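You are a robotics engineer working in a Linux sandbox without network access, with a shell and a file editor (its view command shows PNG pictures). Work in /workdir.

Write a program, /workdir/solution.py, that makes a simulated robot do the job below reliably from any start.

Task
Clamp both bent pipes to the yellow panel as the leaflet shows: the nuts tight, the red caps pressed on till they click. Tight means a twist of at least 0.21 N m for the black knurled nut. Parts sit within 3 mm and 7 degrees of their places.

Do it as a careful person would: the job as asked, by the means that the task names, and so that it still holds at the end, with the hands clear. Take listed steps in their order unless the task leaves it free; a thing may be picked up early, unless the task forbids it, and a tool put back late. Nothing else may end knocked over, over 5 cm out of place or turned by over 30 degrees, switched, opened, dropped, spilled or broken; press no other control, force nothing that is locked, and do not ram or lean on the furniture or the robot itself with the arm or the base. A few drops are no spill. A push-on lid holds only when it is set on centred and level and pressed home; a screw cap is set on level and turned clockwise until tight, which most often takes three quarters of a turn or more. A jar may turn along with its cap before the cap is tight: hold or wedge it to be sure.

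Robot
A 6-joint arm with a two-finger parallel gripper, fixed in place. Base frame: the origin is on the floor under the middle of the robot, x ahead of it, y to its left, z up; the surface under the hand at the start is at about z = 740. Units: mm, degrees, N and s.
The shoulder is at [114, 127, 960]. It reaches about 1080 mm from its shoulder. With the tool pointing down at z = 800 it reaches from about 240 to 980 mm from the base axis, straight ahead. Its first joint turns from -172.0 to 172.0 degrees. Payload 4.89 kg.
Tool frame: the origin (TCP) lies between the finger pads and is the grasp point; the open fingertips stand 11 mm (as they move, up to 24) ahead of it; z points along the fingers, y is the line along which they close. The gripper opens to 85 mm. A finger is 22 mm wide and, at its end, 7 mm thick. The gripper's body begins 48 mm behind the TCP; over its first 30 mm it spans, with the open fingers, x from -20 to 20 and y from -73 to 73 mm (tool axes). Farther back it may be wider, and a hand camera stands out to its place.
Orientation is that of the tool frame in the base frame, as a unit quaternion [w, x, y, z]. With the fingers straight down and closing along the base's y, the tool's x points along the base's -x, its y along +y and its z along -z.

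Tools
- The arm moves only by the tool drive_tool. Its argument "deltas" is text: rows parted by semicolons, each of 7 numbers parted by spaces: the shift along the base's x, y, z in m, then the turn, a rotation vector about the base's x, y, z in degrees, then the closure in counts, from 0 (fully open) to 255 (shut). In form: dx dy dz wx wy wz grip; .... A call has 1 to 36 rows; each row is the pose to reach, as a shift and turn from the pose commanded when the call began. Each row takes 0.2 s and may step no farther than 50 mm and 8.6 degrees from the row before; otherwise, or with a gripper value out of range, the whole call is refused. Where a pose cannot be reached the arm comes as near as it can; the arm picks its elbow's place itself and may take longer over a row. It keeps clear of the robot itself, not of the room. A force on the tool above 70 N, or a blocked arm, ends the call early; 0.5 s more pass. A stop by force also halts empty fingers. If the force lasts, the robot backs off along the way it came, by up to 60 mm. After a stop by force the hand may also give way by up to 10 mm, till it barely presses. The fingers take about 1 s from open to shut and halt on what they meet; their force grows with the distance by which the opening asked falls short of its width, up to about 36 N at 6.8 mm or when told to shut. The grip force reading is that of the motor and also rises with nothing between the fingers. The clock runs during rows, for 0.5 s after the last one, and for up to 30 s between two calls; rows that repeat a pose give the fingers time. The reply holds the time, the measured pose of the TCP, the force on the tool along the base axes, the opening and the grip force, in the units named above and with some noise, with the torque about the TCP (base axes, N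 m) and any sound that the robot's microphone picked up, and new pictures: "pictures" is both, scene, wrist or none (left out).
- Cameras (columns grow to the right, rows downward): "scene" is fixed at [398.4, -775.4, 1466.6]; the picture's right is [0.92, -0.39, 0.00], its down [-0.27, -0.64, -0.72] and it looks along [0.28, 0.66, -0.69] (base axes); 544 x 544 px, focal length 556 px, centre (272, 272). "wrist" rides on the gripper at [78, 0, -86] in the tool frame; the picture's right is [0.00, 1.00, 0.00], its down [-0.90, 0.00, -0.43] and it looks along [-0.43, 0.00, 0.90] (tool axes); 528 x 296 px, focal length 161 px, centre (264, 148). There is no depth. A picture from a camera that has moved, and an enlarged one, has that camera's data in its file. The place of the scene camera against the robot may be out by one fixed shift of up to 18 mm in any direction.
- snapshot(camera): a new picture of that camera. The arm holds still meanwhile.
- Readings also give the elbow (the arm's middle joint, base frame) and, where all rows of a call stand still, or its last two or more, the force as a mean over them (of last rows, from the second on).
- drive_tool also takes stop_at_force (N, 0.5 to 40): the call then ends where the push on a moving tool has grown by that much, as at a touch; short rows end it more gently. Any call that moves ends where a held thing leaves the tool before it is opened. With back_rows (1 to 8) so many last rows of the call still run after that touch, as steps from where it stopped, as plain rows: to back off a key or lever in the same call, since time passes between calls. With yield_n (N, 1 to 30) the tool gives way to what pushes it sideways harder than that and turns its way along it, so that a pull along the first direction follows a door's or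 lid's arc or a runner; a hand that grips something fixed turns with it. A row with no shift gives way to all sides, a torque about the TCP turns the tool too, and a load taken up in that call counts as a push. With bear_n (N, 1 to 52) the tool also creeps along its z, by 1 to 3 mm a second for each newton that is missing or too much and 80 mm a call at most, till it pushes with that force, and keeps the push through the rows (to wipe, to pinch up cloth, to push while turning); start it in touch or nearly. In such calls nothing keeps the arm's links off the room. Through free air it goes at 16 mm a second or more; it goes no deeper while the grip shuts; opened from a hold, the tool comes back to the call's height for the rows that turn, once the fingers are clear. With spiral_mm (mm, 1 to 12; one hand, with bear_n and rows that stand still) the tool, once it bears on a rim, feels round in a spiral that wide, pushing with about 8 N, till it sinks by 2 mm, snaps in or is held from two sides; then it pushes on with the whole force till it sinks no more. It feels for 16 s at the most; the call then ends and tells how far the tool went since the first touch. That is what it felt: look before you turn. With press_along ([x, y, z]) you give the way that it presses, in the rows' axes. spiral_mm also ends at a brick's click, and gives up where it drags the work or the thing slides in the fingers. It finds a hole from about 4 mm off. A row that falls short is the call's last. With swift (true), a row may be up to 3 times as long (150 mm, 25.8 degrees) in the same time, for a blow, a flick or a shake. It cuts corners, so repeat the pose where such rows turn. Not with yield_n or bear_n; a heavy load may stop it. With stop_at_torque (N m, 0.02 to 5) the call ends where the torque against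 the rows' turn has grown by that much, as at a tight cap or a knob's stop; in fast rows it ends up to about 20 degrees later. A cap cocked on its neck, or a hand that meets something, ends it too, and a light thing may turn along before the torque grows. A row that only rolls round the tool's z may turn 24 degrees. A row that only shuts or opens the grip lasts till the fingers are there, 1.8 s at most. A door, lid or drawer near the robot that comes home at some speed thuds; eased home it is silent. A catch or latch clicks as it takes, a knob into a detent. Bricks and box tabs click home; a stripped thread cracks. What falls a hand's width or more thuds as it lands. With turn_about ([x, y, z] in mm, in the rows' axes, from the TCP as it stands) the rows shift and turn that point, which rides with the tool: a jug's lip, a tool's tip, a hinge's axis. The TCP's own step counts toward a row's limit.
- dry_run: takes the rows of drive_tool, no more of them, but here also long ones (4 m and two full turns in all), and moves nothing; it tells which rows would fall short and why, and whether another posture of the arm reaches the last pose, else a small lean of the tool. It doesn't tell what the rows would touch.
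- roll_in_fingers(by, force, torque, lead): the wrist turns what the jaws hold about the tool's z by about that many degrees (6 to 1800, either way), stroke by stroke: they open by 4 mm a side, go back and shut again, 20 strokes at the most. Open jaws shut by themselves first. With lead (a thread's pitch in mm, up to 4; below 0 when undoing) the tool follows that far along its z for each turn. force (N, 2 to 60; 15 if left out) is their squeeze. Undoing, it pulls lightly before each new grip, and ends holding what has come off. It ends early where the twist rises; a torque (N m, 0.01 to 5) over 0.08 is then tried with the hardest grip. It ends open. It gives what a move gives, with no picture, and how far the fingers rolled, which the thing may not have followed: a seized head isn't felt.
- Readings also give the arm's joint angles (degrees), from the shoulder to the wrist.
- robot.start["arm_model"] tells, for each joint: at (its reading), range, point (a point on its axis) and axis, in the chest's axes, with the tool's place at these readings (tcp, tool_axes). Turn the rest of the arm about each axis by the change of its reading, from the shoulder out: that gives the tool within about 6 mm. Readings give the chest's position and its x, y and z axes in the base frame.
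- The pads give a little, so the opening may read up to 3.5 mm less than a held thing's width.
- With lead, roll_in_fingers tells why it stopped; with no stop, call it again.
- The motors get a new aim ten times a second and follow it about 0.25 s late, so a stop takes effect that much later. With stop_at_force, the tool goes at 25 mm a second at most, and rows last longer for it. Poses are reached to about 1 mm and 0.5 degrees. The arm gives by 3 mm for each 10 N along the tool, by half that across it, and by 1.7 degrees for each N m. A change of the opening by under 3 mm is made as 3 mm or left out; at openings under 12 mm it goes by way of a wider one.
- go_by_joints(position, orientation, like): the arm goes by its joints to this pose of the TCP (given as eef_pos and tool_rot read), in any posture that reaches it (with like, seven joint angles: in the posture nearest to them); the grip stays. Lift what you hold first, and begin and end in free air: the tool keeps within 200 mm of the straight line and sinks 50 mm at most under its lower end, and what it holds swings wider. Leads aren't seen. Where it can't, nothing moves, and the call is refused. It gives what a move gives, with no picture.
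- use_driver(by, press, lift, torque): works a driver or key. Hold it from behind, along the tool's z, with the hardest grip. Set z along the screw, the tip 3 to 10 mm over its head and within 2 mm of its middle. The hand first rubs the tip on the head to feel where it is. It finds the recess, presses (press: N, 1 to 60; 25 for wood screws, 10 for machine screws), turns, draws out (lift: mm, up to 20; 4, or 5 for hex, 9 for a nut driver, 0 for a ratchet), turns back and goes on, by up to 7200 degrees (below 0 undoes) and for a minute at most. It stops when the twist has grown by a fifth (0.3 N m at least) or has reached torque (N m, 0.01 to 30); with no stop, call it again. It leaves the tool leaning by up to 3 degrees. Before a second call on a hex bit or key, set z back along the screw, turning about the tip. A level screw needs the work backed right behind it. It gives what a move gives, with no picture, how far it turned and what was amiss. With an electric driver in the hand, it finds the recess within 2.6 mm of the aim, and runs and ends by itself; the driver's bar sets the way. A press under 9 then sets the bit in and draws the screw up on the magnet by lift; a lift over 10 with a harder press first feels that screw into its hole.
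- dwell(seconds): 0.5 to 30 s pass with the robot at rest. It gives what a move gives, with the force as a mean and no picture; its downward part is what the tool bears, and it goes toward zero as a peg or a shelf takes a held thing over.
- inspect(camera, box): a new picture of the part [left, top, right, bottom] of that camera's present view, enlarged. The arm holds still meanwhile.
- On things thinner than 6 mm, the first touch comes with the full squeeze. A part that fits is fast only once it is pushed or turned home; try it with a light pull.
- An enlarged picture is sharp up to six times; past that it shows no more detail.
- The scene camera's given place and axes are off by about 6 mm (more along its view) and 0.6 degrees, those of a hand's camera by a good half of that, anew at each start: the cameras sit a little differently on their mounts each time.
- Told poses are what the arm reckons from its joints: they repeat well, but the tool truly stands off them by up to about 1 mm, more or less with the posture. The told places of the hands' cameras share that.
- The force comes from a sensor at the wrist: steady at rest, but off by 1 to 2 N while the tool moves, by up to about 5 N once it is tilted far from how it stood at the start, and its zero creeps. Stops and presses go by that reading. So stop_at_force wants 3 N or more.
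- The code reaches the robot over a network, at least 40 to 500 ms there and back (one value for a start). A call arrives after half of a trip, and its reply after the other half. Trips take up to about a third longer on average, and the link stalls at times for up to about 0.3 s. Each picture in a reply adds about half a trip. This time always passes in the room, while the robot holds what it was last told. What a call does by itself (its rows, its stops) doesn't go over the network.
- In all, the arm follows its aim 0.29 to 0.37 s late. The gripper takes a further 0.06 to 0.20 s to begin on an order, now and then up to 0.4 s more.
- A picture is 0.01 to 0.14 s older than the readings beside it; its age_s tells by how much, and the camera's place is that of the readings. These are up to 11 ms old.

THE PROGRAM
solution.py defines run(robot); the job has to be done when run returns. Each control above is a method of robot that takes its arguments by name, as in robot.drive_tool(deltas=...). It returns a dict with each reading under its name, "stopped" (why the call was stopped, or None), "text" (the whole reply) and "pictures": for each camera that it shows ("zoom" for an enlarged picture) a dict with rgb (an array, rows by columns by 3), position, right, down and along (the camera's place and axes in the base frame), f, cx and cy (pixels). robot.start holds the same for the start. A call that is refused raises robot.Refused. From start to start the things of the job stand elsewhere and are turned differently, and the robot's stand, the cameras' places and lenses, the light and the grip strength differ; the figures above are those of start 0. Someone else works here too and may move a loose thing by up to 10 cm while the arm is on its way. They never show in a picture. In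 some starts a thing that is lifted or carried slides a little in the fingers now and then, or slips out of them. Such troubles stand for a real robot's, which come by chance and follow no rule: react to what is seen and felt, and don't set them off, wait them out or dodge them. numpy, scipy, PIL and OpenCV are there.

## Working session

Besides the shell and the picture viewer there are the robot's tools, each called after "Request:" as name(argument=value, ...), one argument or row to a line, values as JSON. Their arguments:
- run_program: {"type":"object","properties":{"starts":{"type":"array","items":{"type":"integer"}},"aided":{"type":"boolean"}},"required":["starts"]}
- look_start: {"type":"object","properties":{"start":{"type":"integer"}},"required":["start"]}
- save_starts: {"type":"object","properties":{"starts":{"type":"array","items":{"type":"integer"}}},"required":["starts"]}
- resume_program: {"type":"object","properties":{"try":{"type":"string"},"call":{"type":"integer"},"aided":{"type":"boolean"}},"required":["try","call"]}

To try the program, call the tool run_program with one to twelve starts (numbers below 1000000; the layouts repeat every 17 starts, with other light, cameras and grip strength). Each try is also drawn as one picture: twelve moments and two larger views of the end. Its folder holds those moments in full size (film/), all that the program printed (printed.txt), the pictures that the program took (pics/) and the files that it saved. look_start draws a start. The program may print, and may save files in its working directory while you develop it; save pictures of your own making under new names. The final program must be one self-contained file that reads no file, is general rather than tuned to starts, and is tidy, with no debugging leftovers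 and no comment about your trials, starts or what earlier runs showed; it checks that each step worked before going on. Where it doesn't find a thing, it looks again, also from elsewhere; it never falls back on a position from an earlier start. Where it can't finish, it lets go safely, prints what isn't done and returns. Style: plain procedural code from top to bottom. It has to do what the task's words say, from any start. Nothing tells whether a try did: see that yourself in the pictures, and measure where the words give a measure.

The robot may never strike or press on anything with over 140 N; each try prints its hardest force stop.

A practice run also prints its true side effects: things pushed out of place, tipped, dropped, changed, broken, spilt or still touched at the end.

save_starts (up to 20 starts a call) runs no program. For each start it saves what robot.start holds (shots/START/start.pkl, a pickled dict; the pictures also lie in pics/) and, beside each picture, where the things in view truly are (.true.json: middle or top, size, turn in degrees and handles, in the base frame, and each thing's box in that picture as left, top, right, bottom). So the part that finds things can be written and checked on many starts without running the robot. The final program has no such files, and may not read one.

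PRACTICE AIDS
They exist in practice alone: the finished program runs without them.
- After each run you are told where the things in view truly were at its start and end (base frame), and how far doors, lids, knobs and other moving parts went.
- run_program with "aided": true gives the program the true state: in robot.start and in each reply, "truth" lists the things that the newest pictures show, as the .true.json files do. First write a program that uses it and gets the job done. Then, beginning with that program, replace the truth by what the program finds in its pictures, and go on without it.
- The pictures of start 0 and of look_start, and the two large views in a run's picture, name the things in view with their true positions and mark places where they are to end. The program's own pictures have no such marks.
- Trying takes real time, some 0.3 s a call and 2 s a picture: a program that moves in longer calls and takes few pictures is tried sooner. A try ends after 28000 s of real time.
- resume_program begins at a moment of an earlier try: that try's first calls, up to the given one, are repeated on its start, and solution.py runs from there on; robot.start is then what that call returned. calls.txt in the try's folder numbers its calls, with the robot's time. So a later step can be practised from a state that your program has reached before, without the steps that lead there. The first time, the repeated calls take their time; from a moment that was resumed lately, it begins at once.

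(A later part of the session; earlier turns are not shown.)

```bash
cd /workdir && wc -l src/*.py && cat src/a_base.py src/b_panel.py
```

```text
  455 src/a_base.py
   92 src/b_panel.py
  300 src/c_find.py
  179 src/d_plan.py
  264 src/e_hand.py
  424 src/e_stray.py
  105 src/f_fit.py
  192 src/g_job.py
 2011 total
"""Clamp two bent pipes to the yellow panel, in the order of the leaflet.

Lower clamp halves, pipes, upper halves, cover plates, nuts, caps. Parts are found
with the hand camera, measured again in the fingers, set down by feel and checked.
Lengths are in mm, angles in degrees; poses are 4 x 4 matrices in the base frame.
"""
from collections import Counter
from functools import cache, partial
from types import SimpleNamespace

import cv2
import numpy as np
from scipy.ndimage import gaussian_filter
from scipy.spatial import cKDTree
from scipy.spatial.distance import cdist
from scipy.spatial.transform import Rotation

NOMINAL_TABLE = 740.0
TABLE_EXTENT = ((-250.0, 380.0), (-610.0, 610.0))  # the part that is searched, from the panel's middle
LEAFLET_SIZE = (420.0, 320.0)
LEAFLET_SLOPE = 65.0

# The panel. Its frame lies in the middle of its top, x towards the pipes' bow.
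PANEL_SIZE = (220.0, 270.0, 12.0)
STUDS = [(-13.0, 80.0, 90.0), (-13.0, -80.0, 90.0), (70.3, 0.0, 0.0)]  # x, y, turn of the clamp
STUD_TOP = 53.5
CHANNEL_SIZE = (58.0, 37.4, 7.5)
CHANNEL_FLOOR = 3.0

# The parts. Each one's frame lies in the middle of its underside as it is to be fitted.
HALF_SIZE = (56.0, 30.0, 17.3)
PLATE_SIZE = (56.0, 36.0, 10.6)
NUT_SIZE = (30.0, 30.0, 15.6)
NUT_BOSS = (8.0, 6.5)  # the radius and the height of the boss under the knurled rim
CAP_SIZE = (20.7, 20.7, 17.0)
SIZES = {"lower": HALF_SIZE, "upper": HALF_SIZE, "plate": PLATE_SIZE, "nut": NUT_SIZE, "cap": CAP_SIZE}
ROUND = ("nut", "cap")
NAMES = {"lower": "lower clamp half", "outer": "large pipe", "inner": "small pipe", "upper": "upper clamp half",
         "plate": "cover plate", "nut": "nut", "cap": "cap"}
COLOURS = {"lower": "green", "upper": "green", "cap": "red", "plate": "grey", "nut": "grey", "inner": "grey", "outer": "grey"}
NEEDED = {"lower": 3, "outer": 1, "inner": 1, "upper": 3, "plate": 3, "nut": 3, "cap": 4}
HOLE_RADIUS = 4.5
GROOVE_OFFSET = 15.0
TUBE_RADIUS = 7.5
PLATE_SHEET = 2.0
CAP_DEPTH = 12.6
THREAD_PITCH = 1.25
TWIST_NEEDED, TWIST_WANTED = 0.23, 0.30  # N m; a weak grip slips on the knurl before the second
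CAP_FORCE = 52.0  # the hardest push on a cap, N

# The pipes. Their frames lie on the tube's axis in the middle of the bow, x away from the ends.
PIPES = {"inner": SimpleNamespace(half_width=65.0, corner=30.0, length=126.0),
         "outer": SimpleNamespace(half_width=95.0, corner=60.0, length=183.0)}
END_HEIGHT = 60.5
END_BEND = 22.0

# The hand.
FULL_OPENING = 85.0
CAMERA_IN_TOOL = np.array([77.5, 0.0, -86.6])
ABOVE_FINGERS = [114, 2, 414, 170]  # the part of the hand camera's picture that the fingers leave free
POINTING_DOWN = np.diag([-1.0, 1.0, -1.0, 1.0])
WRIST_RADIUS = 62.0
FINGER_PLAY = 12.0  # how much wider than a thing the fingers come down
RELEASE_PLAY = 8.0
HOVER_HEIGHT = 145.0
SEATED = 0.9  # a part that stands higher than this is not down on its seat
BEARING_DEPTH = 4.5  # aimed this far below a seat, the arm bears on it with about 11 N
# How far the fingertips stay above a part's underside, taken across and along; and above a pipe's axis.
TIP_HEIGHTS = {"lower": (7.0, 5.0), "upper": (9.0, 4.0), "plate": (2.0, 2.0), "nut": (4.5, 4.5), "cap": (5.0, 5.0)}
PIPE_TIPS = {"inner": 30.0, "outer": 26.0}
LEANS = (0, 8, 16, 24, 32)
SURE = 2.3  # the least score of a part that is made out where it has fallen

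cell = SimpleNamespace()  # the robot, its last reading and what is known of the work place


class Failed(Exception):
    """A step that could not be done."""


# ---------------------------------------------------------------- poses

def frame(x=0.0, y=0.0, z=0.0, yaw=0.0, pitch=0.0, roll=0.0):
    pose = np.eye(4)
    pose[:3, :3] = Rotation.from_euler("ZYX", [yaw, pitch, roll], degrees=True).as_matrix()
    pose[:3, 3] = x, y, z
    return pose


def nudges(steps):
    """Poses from rows of a shift and a rotation vector."""
    steps = np.asarray(steps, float)
    poses = np.tile(np.eye(4), steps.shape[:-1] + (1, 1))
    poses[..., :3, :3] = Rotation.from_rotvec(steps[..., 3:], degrees=True).as_matrix()
    poses[..., :3, 3] = steps[..., :3]
    return poses


def inverse(pose):
    return np.linalg.inv(pose)


def carried(pose, points):
    return np.asarray(points, float) @ pose[:3, :3].T + pose[:3, 3]


def turned(poses, vectors):
    """The vectors turned by each of the poses, as an array of poses by vectors."""
    return vectors @ poses[:, :3, :3].transpose(0, 2, 1)


def carried_by_all(poses, points):
    return turned(poses, points) + poses[:, None, :3, 3]


def raised(pose, height):
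    return frame(z=height) @ pose


def yaw_of(pose):
    return np.degrees(np.arctan2(-pose[0, 1], pose[1, 1]))


def tilt_of(pose):
    return np.degrees(np.arccos(min(1.0, abs(pose[2, 2]))))


def wrapped(angle, period=360.0):
    return (angle + period / 2) % period - period / 2


def apart(a, b):
    """The level distance between two poses."""
    return float(np.hypot(*(a[:2, 3] - b[:2, 3])))


def turn_between(a, b):
    return Rotation.from_matrix(b[:3, :3] @ a[:3, :3].T).as_rotvec(degrees=True)


# ---------------------------------------------------------------- the arm

def tool_pose():
    w, x, y, z = cell.reading["tool_rot"]
    pose = np.eye(4)
    pose[:3, :3] = Rotation.from_quat([x, y, z, w]).as_matrix()
    pose[:3, 3] = cell.reading["eef_pos"]
    return pose


def opening():
    return float(cell.reading["grip_width"])


def tip_length(width):
    """How far the fingertips stand ahead of the TCP; they swing on parallel links."""
    link = 57.15
    return 24.1 - link + np.sqrt(link ** 2 - (width / 2 - 5.7) ** 2)


def arm_posture(pose):
    """For a tool pose: the reach that is left, the middles of the wrist's housings, how far the hand
    is folded sideways towards the forearm, and the angle of the last joint."""
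    points, axes, tcp = (np.array(cell.start["arm_model"][key]) for key in ("point", "axis", "tcp"))
    sideways, hand_axis = axes[1], axes[6]
    in_plane = lambda v: np.linalg.norm(v - sideways * (v @ sideways))
    full_reach = in_plane(points[3] - points[1]) + in_plane(points[4] - points[3])
    hand_length = (tcp - points[5]) @ hand_axis
    wrist_link = np.linalg.norm(tcp - hand_length * hand_axis - points[5])
    offset = (points[5] - points[0]) @ sideways
    shoulder = points[0] + cell.start["chest position"]

    wrist = pose[:3, 3] - hand_length * pose[:3, 2] - shoulder
    swing = np.arctan2(wrist[1], wrist[0]) - np.arcsin(min(1.0, offset / np.hypot(*wrist[:2])))
    normal = np.array([-np.sin(swing), np.cos(swing), 0.0])
    outward = np.cross(pose[:3, 2], normal)
    outward /= np.linalg.norm(outward)
    housings = np.cumsum([wrist, -wrist_link * outward, -offset * normal], axis=0)
    return SimpleNamespace(spare=full_reach - np.linalg.norm(housings[2]), housings=shoulder + housings,
                           fold=np.degrees(np.arcsin(-pose[:3, 2] @ normal)),
                           roll=np.degrees(np.arctan2(outward @ pose[:3, 1], -outward @ pose[:3, 0])))


def within_reach(pose):
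    posture = arm_posture(pose)
    return posture.spare > 12 and abs(posture.roll) < 165 - max(0, tilt_of(pose) - LEANS[-1]) and -58 < posture.fold < 38


def pulled_in(pose):
    """This tool pose, drawn towards the robot as far as it takes for the arm to reach it."""
    pose = pose.copy()
    while arm_posture(pose).spare < 20:
        pose[:2, 3] *= 0.99
    return pose


def drive(steps, **options):
    """Give the arm rows of a shift and a turn, counted from its present aim; tells what stopped it."""
    rows = [" ".join(f"{n:.5f}" for n in (*np.divide(step[:3], 1000), *step[3:])) + f" {cell.closure}" for step in steps]
    cell.reading = cell.robot.drive_tool(deltas="; ".join(rows), **options)
    if "left the tool" in (cell.reading["stopped"] or ""):
        cell.lost_at = tool_pose()[:3, 3]
    cell.snaps += "snap" in cell.reading.get("heard", "")
    if cell.reading.get("heard") or "left" in str(cell.reading["stopped"]) or (cell.reading["stopped"] and (not options or "70" in cell.reading["stopped"])): note("EVENT", cell.reading.get("heard"), cell.reading["stopped"], tool_pose()[:3, 3], opening())  # DEV
    return cell.reading["stopped"]


def send(poses, **options):
    """Drive through the poses, one row each."""
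    here = tool_pose()
    return drive([[*(pose[:3, 3] - here[:3, 3]), *turn_between(here, pose)] for pose in poses], **options)


def shove(shift, turn=0.0):
    """Shift the arm's aim while it bears on something like a spring, and let it settle."""
    return drive([[*shift, 0, 0, turn]] * 2)


def lean_and_yaw(tool):
    """A tool's turn about the vertical, and the rotation vector that then tips it from straight down."""
    lean = Rotation.align_vectors([tool[:3, 2]], [(0, 0, -1)])[0].as_rotvec(degrees=True)
    return lean, yaw_of(nudges([0, 0, 0, *-lean]) @ tool)


def straightened(tool):
    """This tool pose, or an upright one near it if it leans too far to travel in."""
    if tilt_of(tool) < LEANS[-1] + 2:
        return tool
    return pulled_in(frame(*tool[:3, 3], lean_and_yaw(tool)[1]) @ POINTING_DOWN)


def path_to(goal, pace):
    """Rows to the goal, eased in and out; the wrist turns the way that its joint allows, and a pipe stays level."""
    here = tool_pose()
    (first_lean, first_yaw), (last_lean, last_yaw) = lean_and_yaw(here), lean_and_yaw(goal)
    yaw = wrapped(last_yaw - first_yaw)
    yaw += 360 * round((arm_posture(here).roll - arm_posture(goal).roll - yaw) / 360)
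    lean_turn = yaw if cell.in_hand and cell.in_hand.thing.kind in PIPES else 0.0
    tipping = carried(frame(yaw=-lean_turn), last_lean) - first_lean
    shift = goal[:3, 3] - here[:3, 3]
    steps = np.ones(int(np.ceil(max(np.linalg.norm(shift) / pace, (abs(yaw) + np.linalg.norm(tipping)) / 8.0))) + 1)
    steps[[0, -1]] = 0.5
    poses = []
    for share in np.cumsum(steps) / steps.sum():
        lean = carried(frame(yaw=share * lean_turn), first_lean + share * tipping)
        poses.append(nudges([*(here[:3, 3] + share * shift), *lean]) @ frame(yaw=first_yaw + share * yaw) @ POINTING_DOWN)
    return poses


def arrived_at(goal):
    here = tool_pose()
    return np.linalg.norm(here[:3, 3] - goal[:3, 3]) < 1.5 and np.linalg.norm(turn_between(here, goal)) < 1.0


def move(goal, pace=45.0):
    """Go straight to the goal through free air and come to rest."""
    for _ in range(4):
        poses = path_to(goal, pace)
        if max(arm_posture(pose).fold for pose in poses) > 48:
            raise Failed("the hand would come too near the forearm")
        stopped = send(poses[:20] if len(poses) > 21 else poses + [goal])
        if stopped and "left the tool" not in stopped:
            raise Failed(f"the arm was stopped on its way: {stopped}")
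        if arrived_at(goal):
            return
    raise Failed("the arm does not reach its goal")


def feel(goal, force):
    """Go slowly to the goal; true if a touch ended the move."""
    return bool(send(path_to(goal, 12.0), stop_at_force=force))


def set_opening(width):
    cell.closure = int(np.clip(round(255 - 2.975 * width), 0, 255)) if width < FULL_OPENING else 0
    drive([np.zeros(6)])


# ---------------------------------------------------------------- pictures

def as_picture(data, camera):
    told = np.eye(4)
    u, _, vt = np.linalg.svd(np.stack([data["right"], data["down"], data["along"]], axis=1))
    told[:3, :3] = u @ vt
    told[:3, 3] = data["position"]
    image = cv2.GaussianBlur(np.asarray(data["rgb"], np.float32), (0, 0), 0.8)
    return SimpleNamespace(image=image, told=told, camera=camera, f=data["f"],
                           centre=np.array([data["cx"], data["cy"]]), tool=tool_pose(), opening=opening())


def camera_pose(picture):
    return picture.told @ cell.mounts[picture.camera]


def snapshot(camera="wrist"):
    return as_picture(cell.robot.snapshot(camera=camera)["pictures"][camera], camera)


def view_from(tool):
    """A stand-in for the hand camera's picture at this tool pose, to reckon with."""
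    return SimpleNamespace(**{**vars(cell.first_view), "told": tool @ cell.camera_in_tool, "tool": tool, "opening": opening()})


def close_up(points):
    """An enlarged picture of the hand camera that holds these points."""
    whole = view_from(tool_pose())
    size = np.array(whole.image.shape[1::-1])
    pixels = project(whole, points)
    low, high = np.clip(pixels.min(0), 0, size), np.clip(pixels.max(0), 0, size)
    extent = size * np.clip(((high - low) / size).max(), 1 / 6, 1)
    corner = np.clip((low + high - extent) / 2, 0, size - extent)
    box = [int(round(v)) for v in (*corner, *(corner + extent))]
    return as_picture(cell.robot.inspect(camera="wrist", box=box)["pictures"]["zoom"], "wrist")


def project(picture, points):
    seen = carried(inverse(camera_pose(picture)), points)
    return picture.centre + picture.f * seen[..., :2] / np.maximum(seen[..., 2:], 1e-3)


def unproject(picture, pixels, height):
    """Where the rays through these pixels meet a level plane."""
    pose = camera_pose(picture)
    flat = (np.asarray(pixels, float) - picture.centre) / picture.f
    rays = flat @ pose[:3, :2].T + pose[:3, 2]
    return pose[:3, 3] + rays * (height - pose[2, 3]) / np.minimum(rays[..., 2:], -0.05)


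def sample(image, pixels, interpolation=cv2.INTER_LINEAR):
    """The image's values at a two-dimensional array of pixels."""
    spots = np.clip(pixels - 0.5, -1e4, 1e4).astype(np.float32)
    return cv2.remap(image, spots, None, interpolation, borderMode=cv2.BORDER_REPLICATE)


def hand_boxes(width):
    """The hand as boxes (low corner, high corner) in the tool frame."""
    tip, pad = tip_length(width), width / 2
    boxes = [((-38, -45, -240), (38, 45, -48)), ((30, -25, -150), (105, 25, -68))]
    for low, high in [((-11, pad, tip - 38), (11, pad + 7.5, tip)),
                      ((-8, pad + 7, tip - 38), (8, pad + 14, tip - 17)),
                      ((-14, pad, tip - 55), (14, pad + 28, tip - 36)),
                      ((-20, 0, -80), (20, 62 + 0.13 * width, tip - 52))]:
        boxes += [(low, high), ((low[0], -high[1], low[2]), (high[0], -low[1], high[2]))]
    return np.array(boxes, float)


def in_view(picture, points):
    """Which points lie in the picture and are not hidden by the fingers."""
    points = np.asarray(points, float)
    pixels = project(picture, points)
    visible = np.all((pixels > 2) & (pixels < np.array(picture.image.shape[1::-1]) - 2), axis=-1)
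    to_tool = inverse(picture.tool)
    eye = carried(to_tool, camera_pose(picture)[:3, 3])
    rays = carried(to_tool, points) - eye + 1e-6
    for low, high in hand_boxes(picture.opening)[2 if picture.camera == "wrist" else 0:]:
        first, second = (low - 0.7 - eye) / rays, (high + 0.7 - eye) / rays
        enter, leave = np.minimum(first, second).max(-1), np.maximum(first, second).min(-1)
        visible &= ~((enter < leave) & (enter < 1) & (leave > 0))
    return visible


# ---------------------------------------------------------------- fitting outlines to edges
# An outline is an array of rows: a point on an edge of the thing, and the edge's direction there.

def line(start, end, count, margin=0.08):
    start, end = np.array(start, float), np.array(end, float)
    shares = np.linspace(margin, 1 - margin, count)[:, None]
    direction = (end - start) / np.linalg.norm(end - start)
    return np.hstack([start + (end - start) * shares, np.tile(direction, (count, 1))])


def ring(radius, height, count=24, x=0.0, y=0.0):
    angle = np.linspace(0, 2 * np.pi, count, endpoint=False)
    cos, sin, zero = np.cos(angle), np.sin(angle), np.zeros(count)
    return np.stack([x + radius * cos, y + radius * sin, zero + height, -sin, cos, zero], axis=1)


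def rectangle(length, width, height, count):
    corners = [(x * length / 2, y * width / 2, height) for x, y in ((1, 1), (-1, 1), (-1, -1), (1, -1))]
    return np.vstack([line(corners[i - 1], corners[i], count) for i in range(4)])


def visible_outline(picture, outline, pose):
    edges = outline(carried(inverse(pose), camera_pose(picture)[:3, 3]))
    return edges[in_view(picture, carried(pose, edges[:, :3]))]


def find_edges(picture, edges, pose, reach):
    """Seek the picture's edge across each point of the outline.

    Gives the planes through the camera that hold the edges found (normals, in the
    camera's axes), which were found, and the size of a pixel there."""
    points = carried(pose, edges[:, :3])
    pixels = project(picture, points)
    along = project(picture, points + 0.1 * edges[:, 3:] @ pose[:3, :3].T) - pixels
    along /= np.linalg.norm(along, axis=1, keepdims=True) + 1e-9
    across = along[:, ::-1] * [1, -1]
    pixel_size = np.median(carried(inverse(camera_pose(picture)), points)[:, 2]) / picture.f
    span = max(2.0, reach / pixel_size)
    offsets = np.arange(-span - 1, span + 1.01, 0.5)
    spots = pixels[:, None] + offsets[:, None] * across[:, None]
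    profile = sum(sample(picture.image, spots + k * along[:, None], cv2.INTER_CUBIC) for k in (-3, -1.5, 0, 1.5, 3)) / 5
    slope = np.linalg.norm(profile[:, 2:] - profile[:, :-2], axis=2)
    before, peak, after = slope[:, :-2], slope[:, 1:-1], slope[:, 2:]
    offsets = offsets[2:-2]
    merit = np.sqrt(peak) * (peak >= np.maximum(before, after)) * np.exp(-0.5 * (offsets / span) ** 2)
    best = np.arange(len(edges)), merit.argmax(1)
    bend = np.minimum(before[best] - 2 * peak[best] + after[best], -1e-6)
    shift = offsets[best[1]] + 0.25 * np.clip((before[best] - after[best]) / bend, -1, 1)
    level = np.linalg.norm(profile[best[0], best[1] + 2], axis=1)
    found = merit[best] ** 2 > 1.5 + 0.012 * level
    rays = np.c_[(pixels + shift[:, None] * across - picture.centre) / picture.f, np.ones(len(edges))]
    normals = np.cross(rays, np.c_[along, np.zeros(len(edges))])
    return normals / (np.linalg.norm(normals, axis=1, keepdims=True) + 1e-9), found, pixel_size


def fit(pictures, outline, pose, spread, reaches, mount_spread=(0,) * 6):
    """Bring the outline onto the pictures' edges; gives the pose and the share of it that is seen.

    The spreads say how far the pose may be off along and about its own axes, and the same for
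    the camera on its mount, which is then corrected as well."""
    camera = pictures[0].camera
    spread = np.array([*spread, *mount_spread], float)
    total = np.zeros(12)
    support = 0.0
    for reach in reaches:
        matches, count = [], 0
        for picture in pictures:
            edges = visible_outline(picture, outline, pose)
            count += len(edges)
            if len(edges):
                normals, found, pixel_size = find_edges(picture, edges, pose, reach)
                matches.append((picture, edges[found, :3], normals[found], pixel_size))
        if count < 8:
            return pose, 0.0
        for _ in range(3):
            stiffness, pull, agreeing = np.eye(12), -total, 0
            for picture, points, normals, pixel_size in matches:
                relative = inverse(camera_pose(picture)) @ pose
                seen = carried(relative, points)
                misses = (seen * normals).sum(1)
                own = normals @ relative[:3, :3]
                rates = spread * np.hstack([own, np.radians(np.cross(points, own)),
                                            -normals, -np.radians(np.cross(seen, normals))])
                tolerance = max(0.35 * reach, 0.6 * pixel_size)
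                weights = 1 / (1 + (misses / tolerance) ** 2) ** 2 / tolerance ** 2
                stiffness += rates.T @ (rates * weights[:, None])
                pull = pull - rates.T @ (misses * weights)
                agreeing += np.sum(np.abs(misses) < max(0.25, 0.7 * pixel_size))
            step = np.linalg.solve(stiffness, pull)
            total += step
            pose = pose @ nudges((step * spread)[:6])
            cell.mounts[camera] = cell.mounts[camera] @ nudges((step * spread)[6:])
            support = agreeing / count
    return pose, support


# ---------------------------------------------------------------- the panel and the cameras

def panel_outline(eye):
    return rectangle(*PANEL_SIZE[:2], 0.0, 40)


def spot_panel(picture, height):
    """The rough pose of the panel: a warm rectangle of its size. None if there is none."""
    red, _, blue = picture.image.transpose(2, 0, 1)
    warmth = (red - blue) / (red + blue + 10)
    best, least = None, 0.25
    for threshold in np.arange(-0.06, 0.3, 0.04):
        mask = ((warmth > threshold) & (red > 70)).astype(np.uint8)
        mask = cv2.morphologyEx(mask, cv2.MORPH_OPEN, np.ones((5, 5)))
        for contour in cv2.findContours(mask, cv2.RETR_LIST, cv2.CHAIN_APPROX_NONE)[0]:
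            if len(contour) < 100:
                continue
            rim = unproject(picture, contour[:, 0] + 0.5, height)[:, :2].astype(np.float32)
            (x, y), (length, width), yaw = cv2.minAreaRect(rim)
            if length > width:
                length, width, yaw = width, length, yaw + 90
            misfit = (abs(length / PANEL_SIZE[0] - 1) + abs(width / PANEL_SIZE[1] - 1)
                      + 0.5 - 0.5 * cv2.contourArea(rim) / (length * width + 1))
            if misfit < least:
                best, least = frame(x, y, height, wrapped(yaw, 180)), misfit
    return best


def viewpoint(x, y, z, yaw=0.0):
    """The tool pose that puts the hand camera at this place, or as near as the arm reaches."""
    return pulled_in(frame(x, y, z, yaw) @ POINTING_DOWN @ frame(*-CAMERA_IN_TOOL))


def find_panel():
    """The panel's pose from above, before the hand camera is calibrated."""
    start = cell.start
    height = NOMINAL_TABLE + PANEL_SIZE[2]
    guesses = [spot_panel(as_picture(start["pictures"][camera], camera), height) for camera in ("scene", "wrist")]
    spots = [guess[:2, 3] for guess in guesses if guess is not None] + [(760, y) for y in (-100, 150, -350)]
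    for x, y in spots:
        move(viewpoint(x - 20, y, height + 330))
        picture = snapshot()
        guess = spot_panel(picture, height)
        if guess is not None:
            pose, support = fit([picture], panel_outline, guess, (20, 20, 30, 2, 2, 10), (14, 10, 6, 4, 3))
            if support > 0.6:
                return frame(*pose[:3, 3], yaw_of(pose)), picture
    raise Failed("the yellow panel is not in sight")


def calibrate():
    """Measure the panel from several sides and by touch, and with it how the cameras sit."""
    panel, picture = find_panel()
    pictures = [picture]
    for x, y, z, yaw in [(-50, 105, 210, 0), (30, -40, 230, 85), (-50, -105, 210, 0), (40, 60, 240, -100), (-60, 40, 180, -40)]:
        move(viewpoint(*carried(panel, (x, y, z)), yaw_of(panel) + yaw))
        pictures.append(snapshot())
    free_mount = (8, 8, 8, 0.8, 0.8, 0.8)
    panel, support = fit(pictures, panel_outline, panel, (20, 20, 20, 0, 0, 5), (25, 18, 12, 8, 5, 3, 2), free_mount)
    if support < 0.6:
        raise Failed("the pictures of the panel do not agree")

    set_opening(20)
    contact = panel @ frame(-45, 0, tip_length(20)) @ POINTING_DOWN
    move(raised(contact, 22))
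    if not feel(raised(contact, -20), 4):
        raise Failed("the panel is not where it is seen")
    touched = tool_pose()[2, 3] - tip_length(opening())
    move(raised(contact, 100))
    set_opening(FULL_OPENING)
    upward = camera_pose(picture)[2, :3] * (touched - panel[2, 3])
    cell.mounts["wrist"] = cell.mounts["wrist"] @ frame(*upward)
    panel[2, 3] = touched
    cell.panel, support = fit(pictures, panel_outline, panel, (2, 2, 0, 0, 0, 1), (4, 3, 2, 2), free_mount)
    cell.table = touched - PANEL_SIZE[2]


def begin(robot):
    cell.robot = robot
    cell.start = cell.reading = robot.start
    cell.table = NOMINAL_TABLE
    cell.panel = frame(*robot.start["eef_pos"][:2], NOMINAL_TABLE)
    cell.loose, cell.fitted = [], []
    cell.closure = cell.snaps = 0
    cell.in_hand = None
    cell.lost_at = cell.panel[:3, 3]
    cell.chance = np.random.default_rng(0)
    cell.mounts = {"wrist": np.eye(4), "scene": np.eye(4)}
    cell.first_view = as_picture(robot.start["pictures"]["wrist"], "wrist")
    cell.camera_in_tool = inverse(tool_pose()) @ cell.first_view.told
```

```bash
cd /workdir && cat src/c_find.py
```

```text
# ---------------------------------------------------------------- outlines of the things

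def block_sides(size, eye):
    """The foot and the corners of those sides of a block that face the eye."""
    length, width, height = size
    edges = [np.zeros((0, 6))]
    for outward, half in [((length / 2, 0, 0), (0, width / 2, 0)), ((0, width / 2, 0), (length / 2, 0, 0))]:
        for middle in (np.array(outward), -np.array(outward)):
            if (eye - middle) @ middle > 0.15 * np.linalg.norm(eye) * np.linalg.norm(middle):
                edges.append(line(middle - half, middle + half, 8))
                edges += [line(foot, foot + (0, 0, height), 3, 0.25) for foot in (middle - half, middle + half)]
    return np.vstack(edges)


def round_sides(radius, foot, shoulder, eye):
    """The near half of a cylinder's foot, and its two flanks."""
    facing = eye[:2] / (np.linalg.norm(eye[:2]) + 1e-9)
    if np.linalg.norm(eye[:2]) < 0.2 * eye[2]:
        return np.zeros((0, 6))
    rim = ring(radius, foot)
    flank = radius * np.array([-facing[1], facing[0]])
    return np.vstack([rim[rim[:, :2] @ facing > 0.3 * radius]]
                     + [line((*side, foot), (*side, shoulder), 4, 0.15) for side in (flank, -flank)])


def groove_edges():
    _, width, height = HALF_SIZE
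    return np.vstack([line((x, -width / 2, height), (x, width / 2, height), 6)
                      for side in (-1, 1) for x in side * (GROOVE_OFFSET + np.array([-TUBE_RADIUS, TUBE_RADIUS]))])


def lower_outline(eye):
    length, width, height = HALF_SIZE
    top = rectangle(length, width, height, 12)
    on_land = np.abs(np.abs(top[:, 0]) - GROOVE_OFFSET) > TUBE_RADIUS + 1
    return np.vstack([top[on_land], groove_edges(), ring(4.35, height, 16), block_sides(HALF_SIZE, eye)])


def upper_outline(eye):
    sides = block_sides(HALF_SIZE, eye)
    on_land = (np.abs(np.abs(sides[:, 0]) - GROOVE_OFFSET) > TUBE_RADIUS + 1)
    return np.vstack([rectangle(*HALF_SIZE, 12), ring(4.35, HALF_SIZE[2], 16), sides[on_land]])


def plate_outline(eye):
    return np.vstack([rectangle(*PLATE_SIZE, 12), ring(4.5, PLATE_SIZE[2], 24)])


def nut_outline(eye):
    return np.vstack([ring(14.8, 14.5, 32), ring(4.7, NUT_SIZE[2], 24), round_sides(15.0, 6.5, 14.0, eye)])


def cap_outline(eye):
    top, shoulder = ring(8.75, CAP_SIZE[2]), ring(CAP_SIZE[0] / 2, 15.0)
    far = top[:, :2] @ eye[:2] < -2.6 * np.linalg.norm(eye[:2])
    return np.vstack([top[~far], shoulder[far], round_sides(CAP_SIZE[0] / 2, -0.3, 15.0, eye)])


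def pipe_ends(kind):
    """The middles of a pipe's two mouths, in its own frame."""
    pipe = PIPES[kind]
    return np.array([(-pipe.length, side * pipe.half_width, END_HEIGHT) for side in (1, -1)])


def pipe_runs(kind):
    """The level part of a pipe's axis as three outlines: one leg, the bow, the other leg."""
    pipe = PIPES[kind]
    corner = ring(pipe.corner, 0.0, 48, -pipe.corner, pipe.half_width - pipe.corner)[1:12]
    leg = np.vstack([corner[5:], line((-pipe.corner, pipe.half_width, 0), (END_BEND - pipe.length, pipe.half_width, 0), 12)])
    bow = np.vstack([corner[:5], line((0, 0, 0), (0, pipe.half_width - pipe.corner, 0), 5)])
    mirror = np.array([1, -1, 1, 1, -1, 1])
    return [leg, np.vstack([bow, bow * mirror]), leg * mirror]


def tube_outline(kind, eye):
    """The edges of the band that looks like steel; the tube's lower flanks mirror what lies below."""
    axis = np.vstack(pipe_runs(kind)) + (0, 0, 1.7, 0, 0, 0)
    sideways = np.cross(axis[:, 3:], eye - axis[:, :3])
    sideways *= 0.84 * TUBE_RADIUS / np.linalg.norm(sideways, axis=1, keepdims=True)
    return np.vstack([np.hstack([axis[:, :3] + side * sideways, axis[:, 3:]]) for side in (1, -1)])


def mouth_outline(eye):
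    return np.vstack([ring(TUBE_RADIUS, 0.0), ring(5.85, 0.0)])


OUTLINES = {"lower": lower_outline, "upper": upper_outline, "plate": plate_outline,
            "nut": nut_outline, "cap": cap_outline}
FROM_ABOVE = np.array([0.0, 0.0, 1000.0])


def edge_strength(picture, edges, poses):
    """For each pose, how well edges of the picture lie along the outline (0 to 1)."""
    points = np.einsum("pij,ej->pei", poses[:, :3, :3], edges[:, :3]) + poses[:, None, :3, 3]
    pixels = project(picture, points)
    along = project(picture, points + 0.1 * np.einsum("pij,ej->pei", poses[:, :3, :3], edges[:, 3:])) - pixels
    along *= max(1.5, picture.f / 250) / (np.linalg.norm(along, axis=2, keepdims=True) + 1e-9)
    step = lambda way: np.linalg.norm(np.log((sample(picture.image, pixels + way) + 10)
                                             / (sample(picture.image, pixels - way) + 10)), axis=2)
    contrast = np.maximum(step(along[..., ::-1] * [1, -1]) - step(along), 0)
    return (contrast / (contrast + 0.2)).mean(1)


def grid_of(*ranges):
    return np.stack(np.meshgrid(*ranges, indexing="ij"), axis=-1).reshape(-1, len(ranges)).astype(float)


def search(picture, kind, guess, shift, turns):
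    """The best of the level poses round a guess, and how clear the part's top is there."""
    shifts = np.arange(-shift, shift + 0.1, 1.5)
    poses = guess @ nudges(grid_of(shifts, shifts, [0], [0], [0], [0] if kind in ROUND else turns))
    strength = edge_strength(picture, OUTLINES[kind](FROM_ABOVE), poses)
    return poses[strength.argmax()], strength.max()


def fit_standing(picture, kind, pose):
    return fit([picture], OUTLINES[kind], pose, (3, 3, 0, 0, 0, 0 if kind in ROUND else 5), (2.5, 1.5, 1, 0.7))


# ---------------------------------------------------------------- finding things on the table

def table_points(step, height):
    """A grid over the table, in the base frame."""
    xs, ys = (np.arange(low, high, step) for low, high in TABLE_EXTENT)
    points = carried(cell.panel, grid_of(xs, ys, [0])).reshape(len(xs), len(ys), 3)
    points[..., 2] = height
    return points


def tints(colours):
    """Brightness, warmth (red against blue) and greenness, all as logarithms."""
    red, green, blue = np.moveaxis(np.log(colours + 8), -1, 0)
    return (red + green + blue) / 3, red - blue, green - (red + blue) / 2


def top_view(picture, points):
    """The picture's tints at a grid of points, and which of these it shows."""
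    pixels = project(picture, points)
    shown = np.all((pixels > 2) & (pixels < np.array(picture.image.shape[1::-1]) - 2), axis=-1)
    return (*tints(sample(picture.image, pixels)), shown)


def disc(radius):
    return cv2.getStructuringElement(cv2.MORPH_ELLIPSE, (2 * radius + 1,) * 2)


def peaks(values, least, radius):
    return (values > least) & (values >= cv2.dilate(values, disc(radius)))


def behind_leaflet(points):
    behind, beside, _ = np.moveaxis(carried(inverse(cell.leaflet), points), -1, 0)
    return (behind > 0) & (np.abs(beside) < LEAFLET_SIZE[0] / 2)


def over_panel(points):
    own = np.abs(carried(inverse(cell.panel), points))
    return (own[..., 0] < PANEL_SIZE[0] / 2) & (own[..., 1] < PANEL_SIZE[1] / 2)


def part_spots(picture):
    """Places that may hold a part: dark holes, and red patches."""
    points = table_points(1.0, cell.table + 14)
    brightness, warmth, greenness, shown = top_view(picture, points)
    brightness = cv2.GaussianBlur(brightness, (0, 0), 1.0)
    darkest_round = cv2.erode(brightness, disc(8) - np.pad(disc(6), 2))
    holes = peaks(darkest_round - brightness, 0.08, 8)
    redness = cv2.GaussianBlur(np.clip(-greenness, 0, 0.15) * (warmth > 0.15), (0, 0), 5)
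    shown &= ~over_panel(points) & ~behind_leaflet(points)
    return points[holes & shown], points[peaks(redness, 0.04, 9) & shown]


def distinct(things):
    """Of the sightings at one place, the clearest."""
    kept = []
    for thing in sorted(things, key=lambda thing: -thing.clarity):
        if all(apart(thing.pose, other.pose) > 18 for other in kept):
            kept.append(thing)
    return kept


def parts_in(picture):
    """The small parts that stand on the table in this picture."""
    found = []
    for spots, has_hole in zip(part_spots(picture), (True, False)):
        for spot in spots:
            guess = frame(spot[0], spot[1], cell.table)
            face = sample(picture.image, project(picture, carried(guess, ring(7.0, 14.0)[None, :, :3])))
            greenness = np.median(tints(face)[2])
            for kind in ["cap"] if not has_hole else ["upper"] if greenness > 0.1 else ["plate", "nut"]:
                pose, clarity = search(picture, kind, guess, 4.5, np.arange(0, 180, 5))
                if clarity < 0.45:
                    continue
                pose, _ = fit_standing(picture, kind, pose)
                grooves = edge_strength(picture, groove_edges(), pose[None])[0]
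                kind = "lower" if kind == "upper" and grooves > 0.3 else kind
                clarity = edge_strength(picture, OUTLINES[kind](FROM_ABOVE), pose[None])[0]
                whole = in_view(picture, carried(pose, OUTLINES[kind](FROM_ABOVE)[:, :3])).all()
                if clarity > 0.5 and whole:
                    found.append(SimpleNamespace(kind=kind, pose=pose, clarity=clarity))
    return distinct(found)


def best_match(values, shapes, turns, step):
    """Where on the table's grid all shapes (arrays of points) lie on high values; gives pose and score."""
    margin = int(260 / step)
    padded = np.pad(values, margin)
    rows, columns = values.shape
    best, top = None, -np.inf
    for turn in turns:
        means = []
        for shape in shapes:
            cells = np.round(carried(frame(yaw=turn), shape)[:, :2] / step).astype(int) + margin
            means.append(sum(padded[i:i + rows, j:j + columns] for i, j in cells) / len(cells))
        score = 0.7 * np.min(means, axis=0) + 0.3 * np.mean(means, axis=0)
        if score.max() > top:
            i, j = np.unravel_index(score.argmax(), score.shape)
            best, top = frame(TABLE_EXTENT[0][0] + step * i, TABLE_EXTENT[1][0] + step * j, 0, turn), score.max()
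    return cell.panel @ best, top


def warmth_picture(picture):
    """The picture by hue alone: bare steel stands out from the table, without its glints."""
    return SimpleNamespace(**{**vars(picture), "image": np.dstack([150 * tints(picture.image)[1]] * 3)})


def fit_tube(pictures, kind, pose, spread, reaches):
    return fit([warmth_picture(picture) for picture in pictures], lambda eye: tube_outline(kind, eye), pose, spread, reaches)


def pipes_in(pictures, kinds):
    """The pipes of these kinds that lie on the table in the pictures."""
    points = table_points(3.0, cell.table + TUBE_RADIUS + 2)
    narrow = np.zeros(points.shape[:2], np.float32)
    for picture in pictures:
        _, warmth, greenness, shown = top_view(picture, points)
        ground = cv2.morphologyEx(warmth, cv2.MORPH_OPEN, disc(4))
        steel = shown & (np.abs(greenness) < 0.12) & (ground < -0.03)
        narrow = np.maximum(narrow, steel * np.clip((warmth - ground) / (0.03 - 0.5 * ground), 0, 1))
    found = []
    for kind in kinds:
        shapes = [run[:, :3] for run in pipe_runs(kind)]
        pose, clarity = best_match(cv2.GaussianBlur(narrow, (0, 0), 1), shapes, range(0, 360, 3), 3.0)
        if clarity > 0.7:
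            pose[2, 3] = cell.table + TUBE_RADIUS
            pose, _ = fit_tube(pictures, kind, pose, (5, 5, 0, 0, 0, 3), (6, 4, 3, 2))
            found.append(SimpleNamespace(kind=kind, pose=pose, clarity=clarity))
    return found


def leaflet_in(pictures):
    """The pose of the leaflet's foot: a long white edge behind the panel, with bare table before it."""
    points = table_points(3.0, cell.table)
    pale, seen = np.zeros((2, *points.shape[:2]), np.float32)
    for picture in pictures:
        _, warmth, _, shown = top_view(picture, points)
        if shown.any():
            pale += shown * (warmth > 0.5 * np.percentile(warmth[shown], 30))
            seen += shown
    board = cv2.morphologyEx(pale / np.maximum(seen, 1), cv2.MORPH_OPEN, disc(4))
    board[:int((PANEL_SIZE[0] / 2 + 6 - TABLE_EXTENT[0][0]) / 3)] = 0
    foot = board - np.roll(board, 4, axis=0)
    half = LEAFLET_SIZE[0] / 2
    pose, _ = best_match(foot, [line((6, -half, 0), (6, half, 0), 60, 0)[:, :3]], range(-30, 31), 3.0)
    pose[2, 3] = cell.table
    return pose


def look_down_on(x, y, back):
    """A picture of the table round this place, taken from about so far before it."""
    target = np.array([x, y, cell.table])
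    eye = target + (-back, 0, 340)
    while True:
        lean = Rotation.align_vectors([target - eye], [(0.14, 0, -1)])[0].as_rotvec(degrees=True)
        pose = nudges([*eye, *lean]) @ POINTING_DOWN @ frame(*-CAMERA_IN_TOOL)
        if arm_posture(pose).spare > 20:
            break
        eye[:2] *= 0.98
    move(pose)
    return as_picture(cell.robot.inspect(camera="wrist", box=ABOVE_FINGERS)["pictures"]["zoom"], "wrist")


def table_warmth(pictures):
    views = [top_view(picture, table_points(10.0, cell.table)) for picture in pictures]
    return np.median(np.concatenate([warmth[shown] for _, warmth, _, shown in views]))


def survey(offset=0.0):
    """Look the whole table over; gives the pictures, and the things that seem to stand on it."""
    rise()
    set_opening(FULL_OPENING)
    travel(straightened(tool_pose()))
    places = [(-112, 0, 48), (-112, 400, 48), (122, 400, 132), (122, 0, 132), (122, -400, 132), (-112, -400, 48)]
    pictures = [look_down_on(*carried(cell.panel, (x + offset, y + offset, 0))[:2], back) for x, y, back in places]
    cell.leaflet = leaflet_in(pictures)
    cell.table_warmth = table_warmth(pictures)
    pipes = [kind for kind in PIPES if all(thing.kind != kind for thing in cell.fitted)]
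    return pictures, distinct([part for picture in pictures for part in parts_in(picture)]) + pipes_in(pictures, pipes)
```

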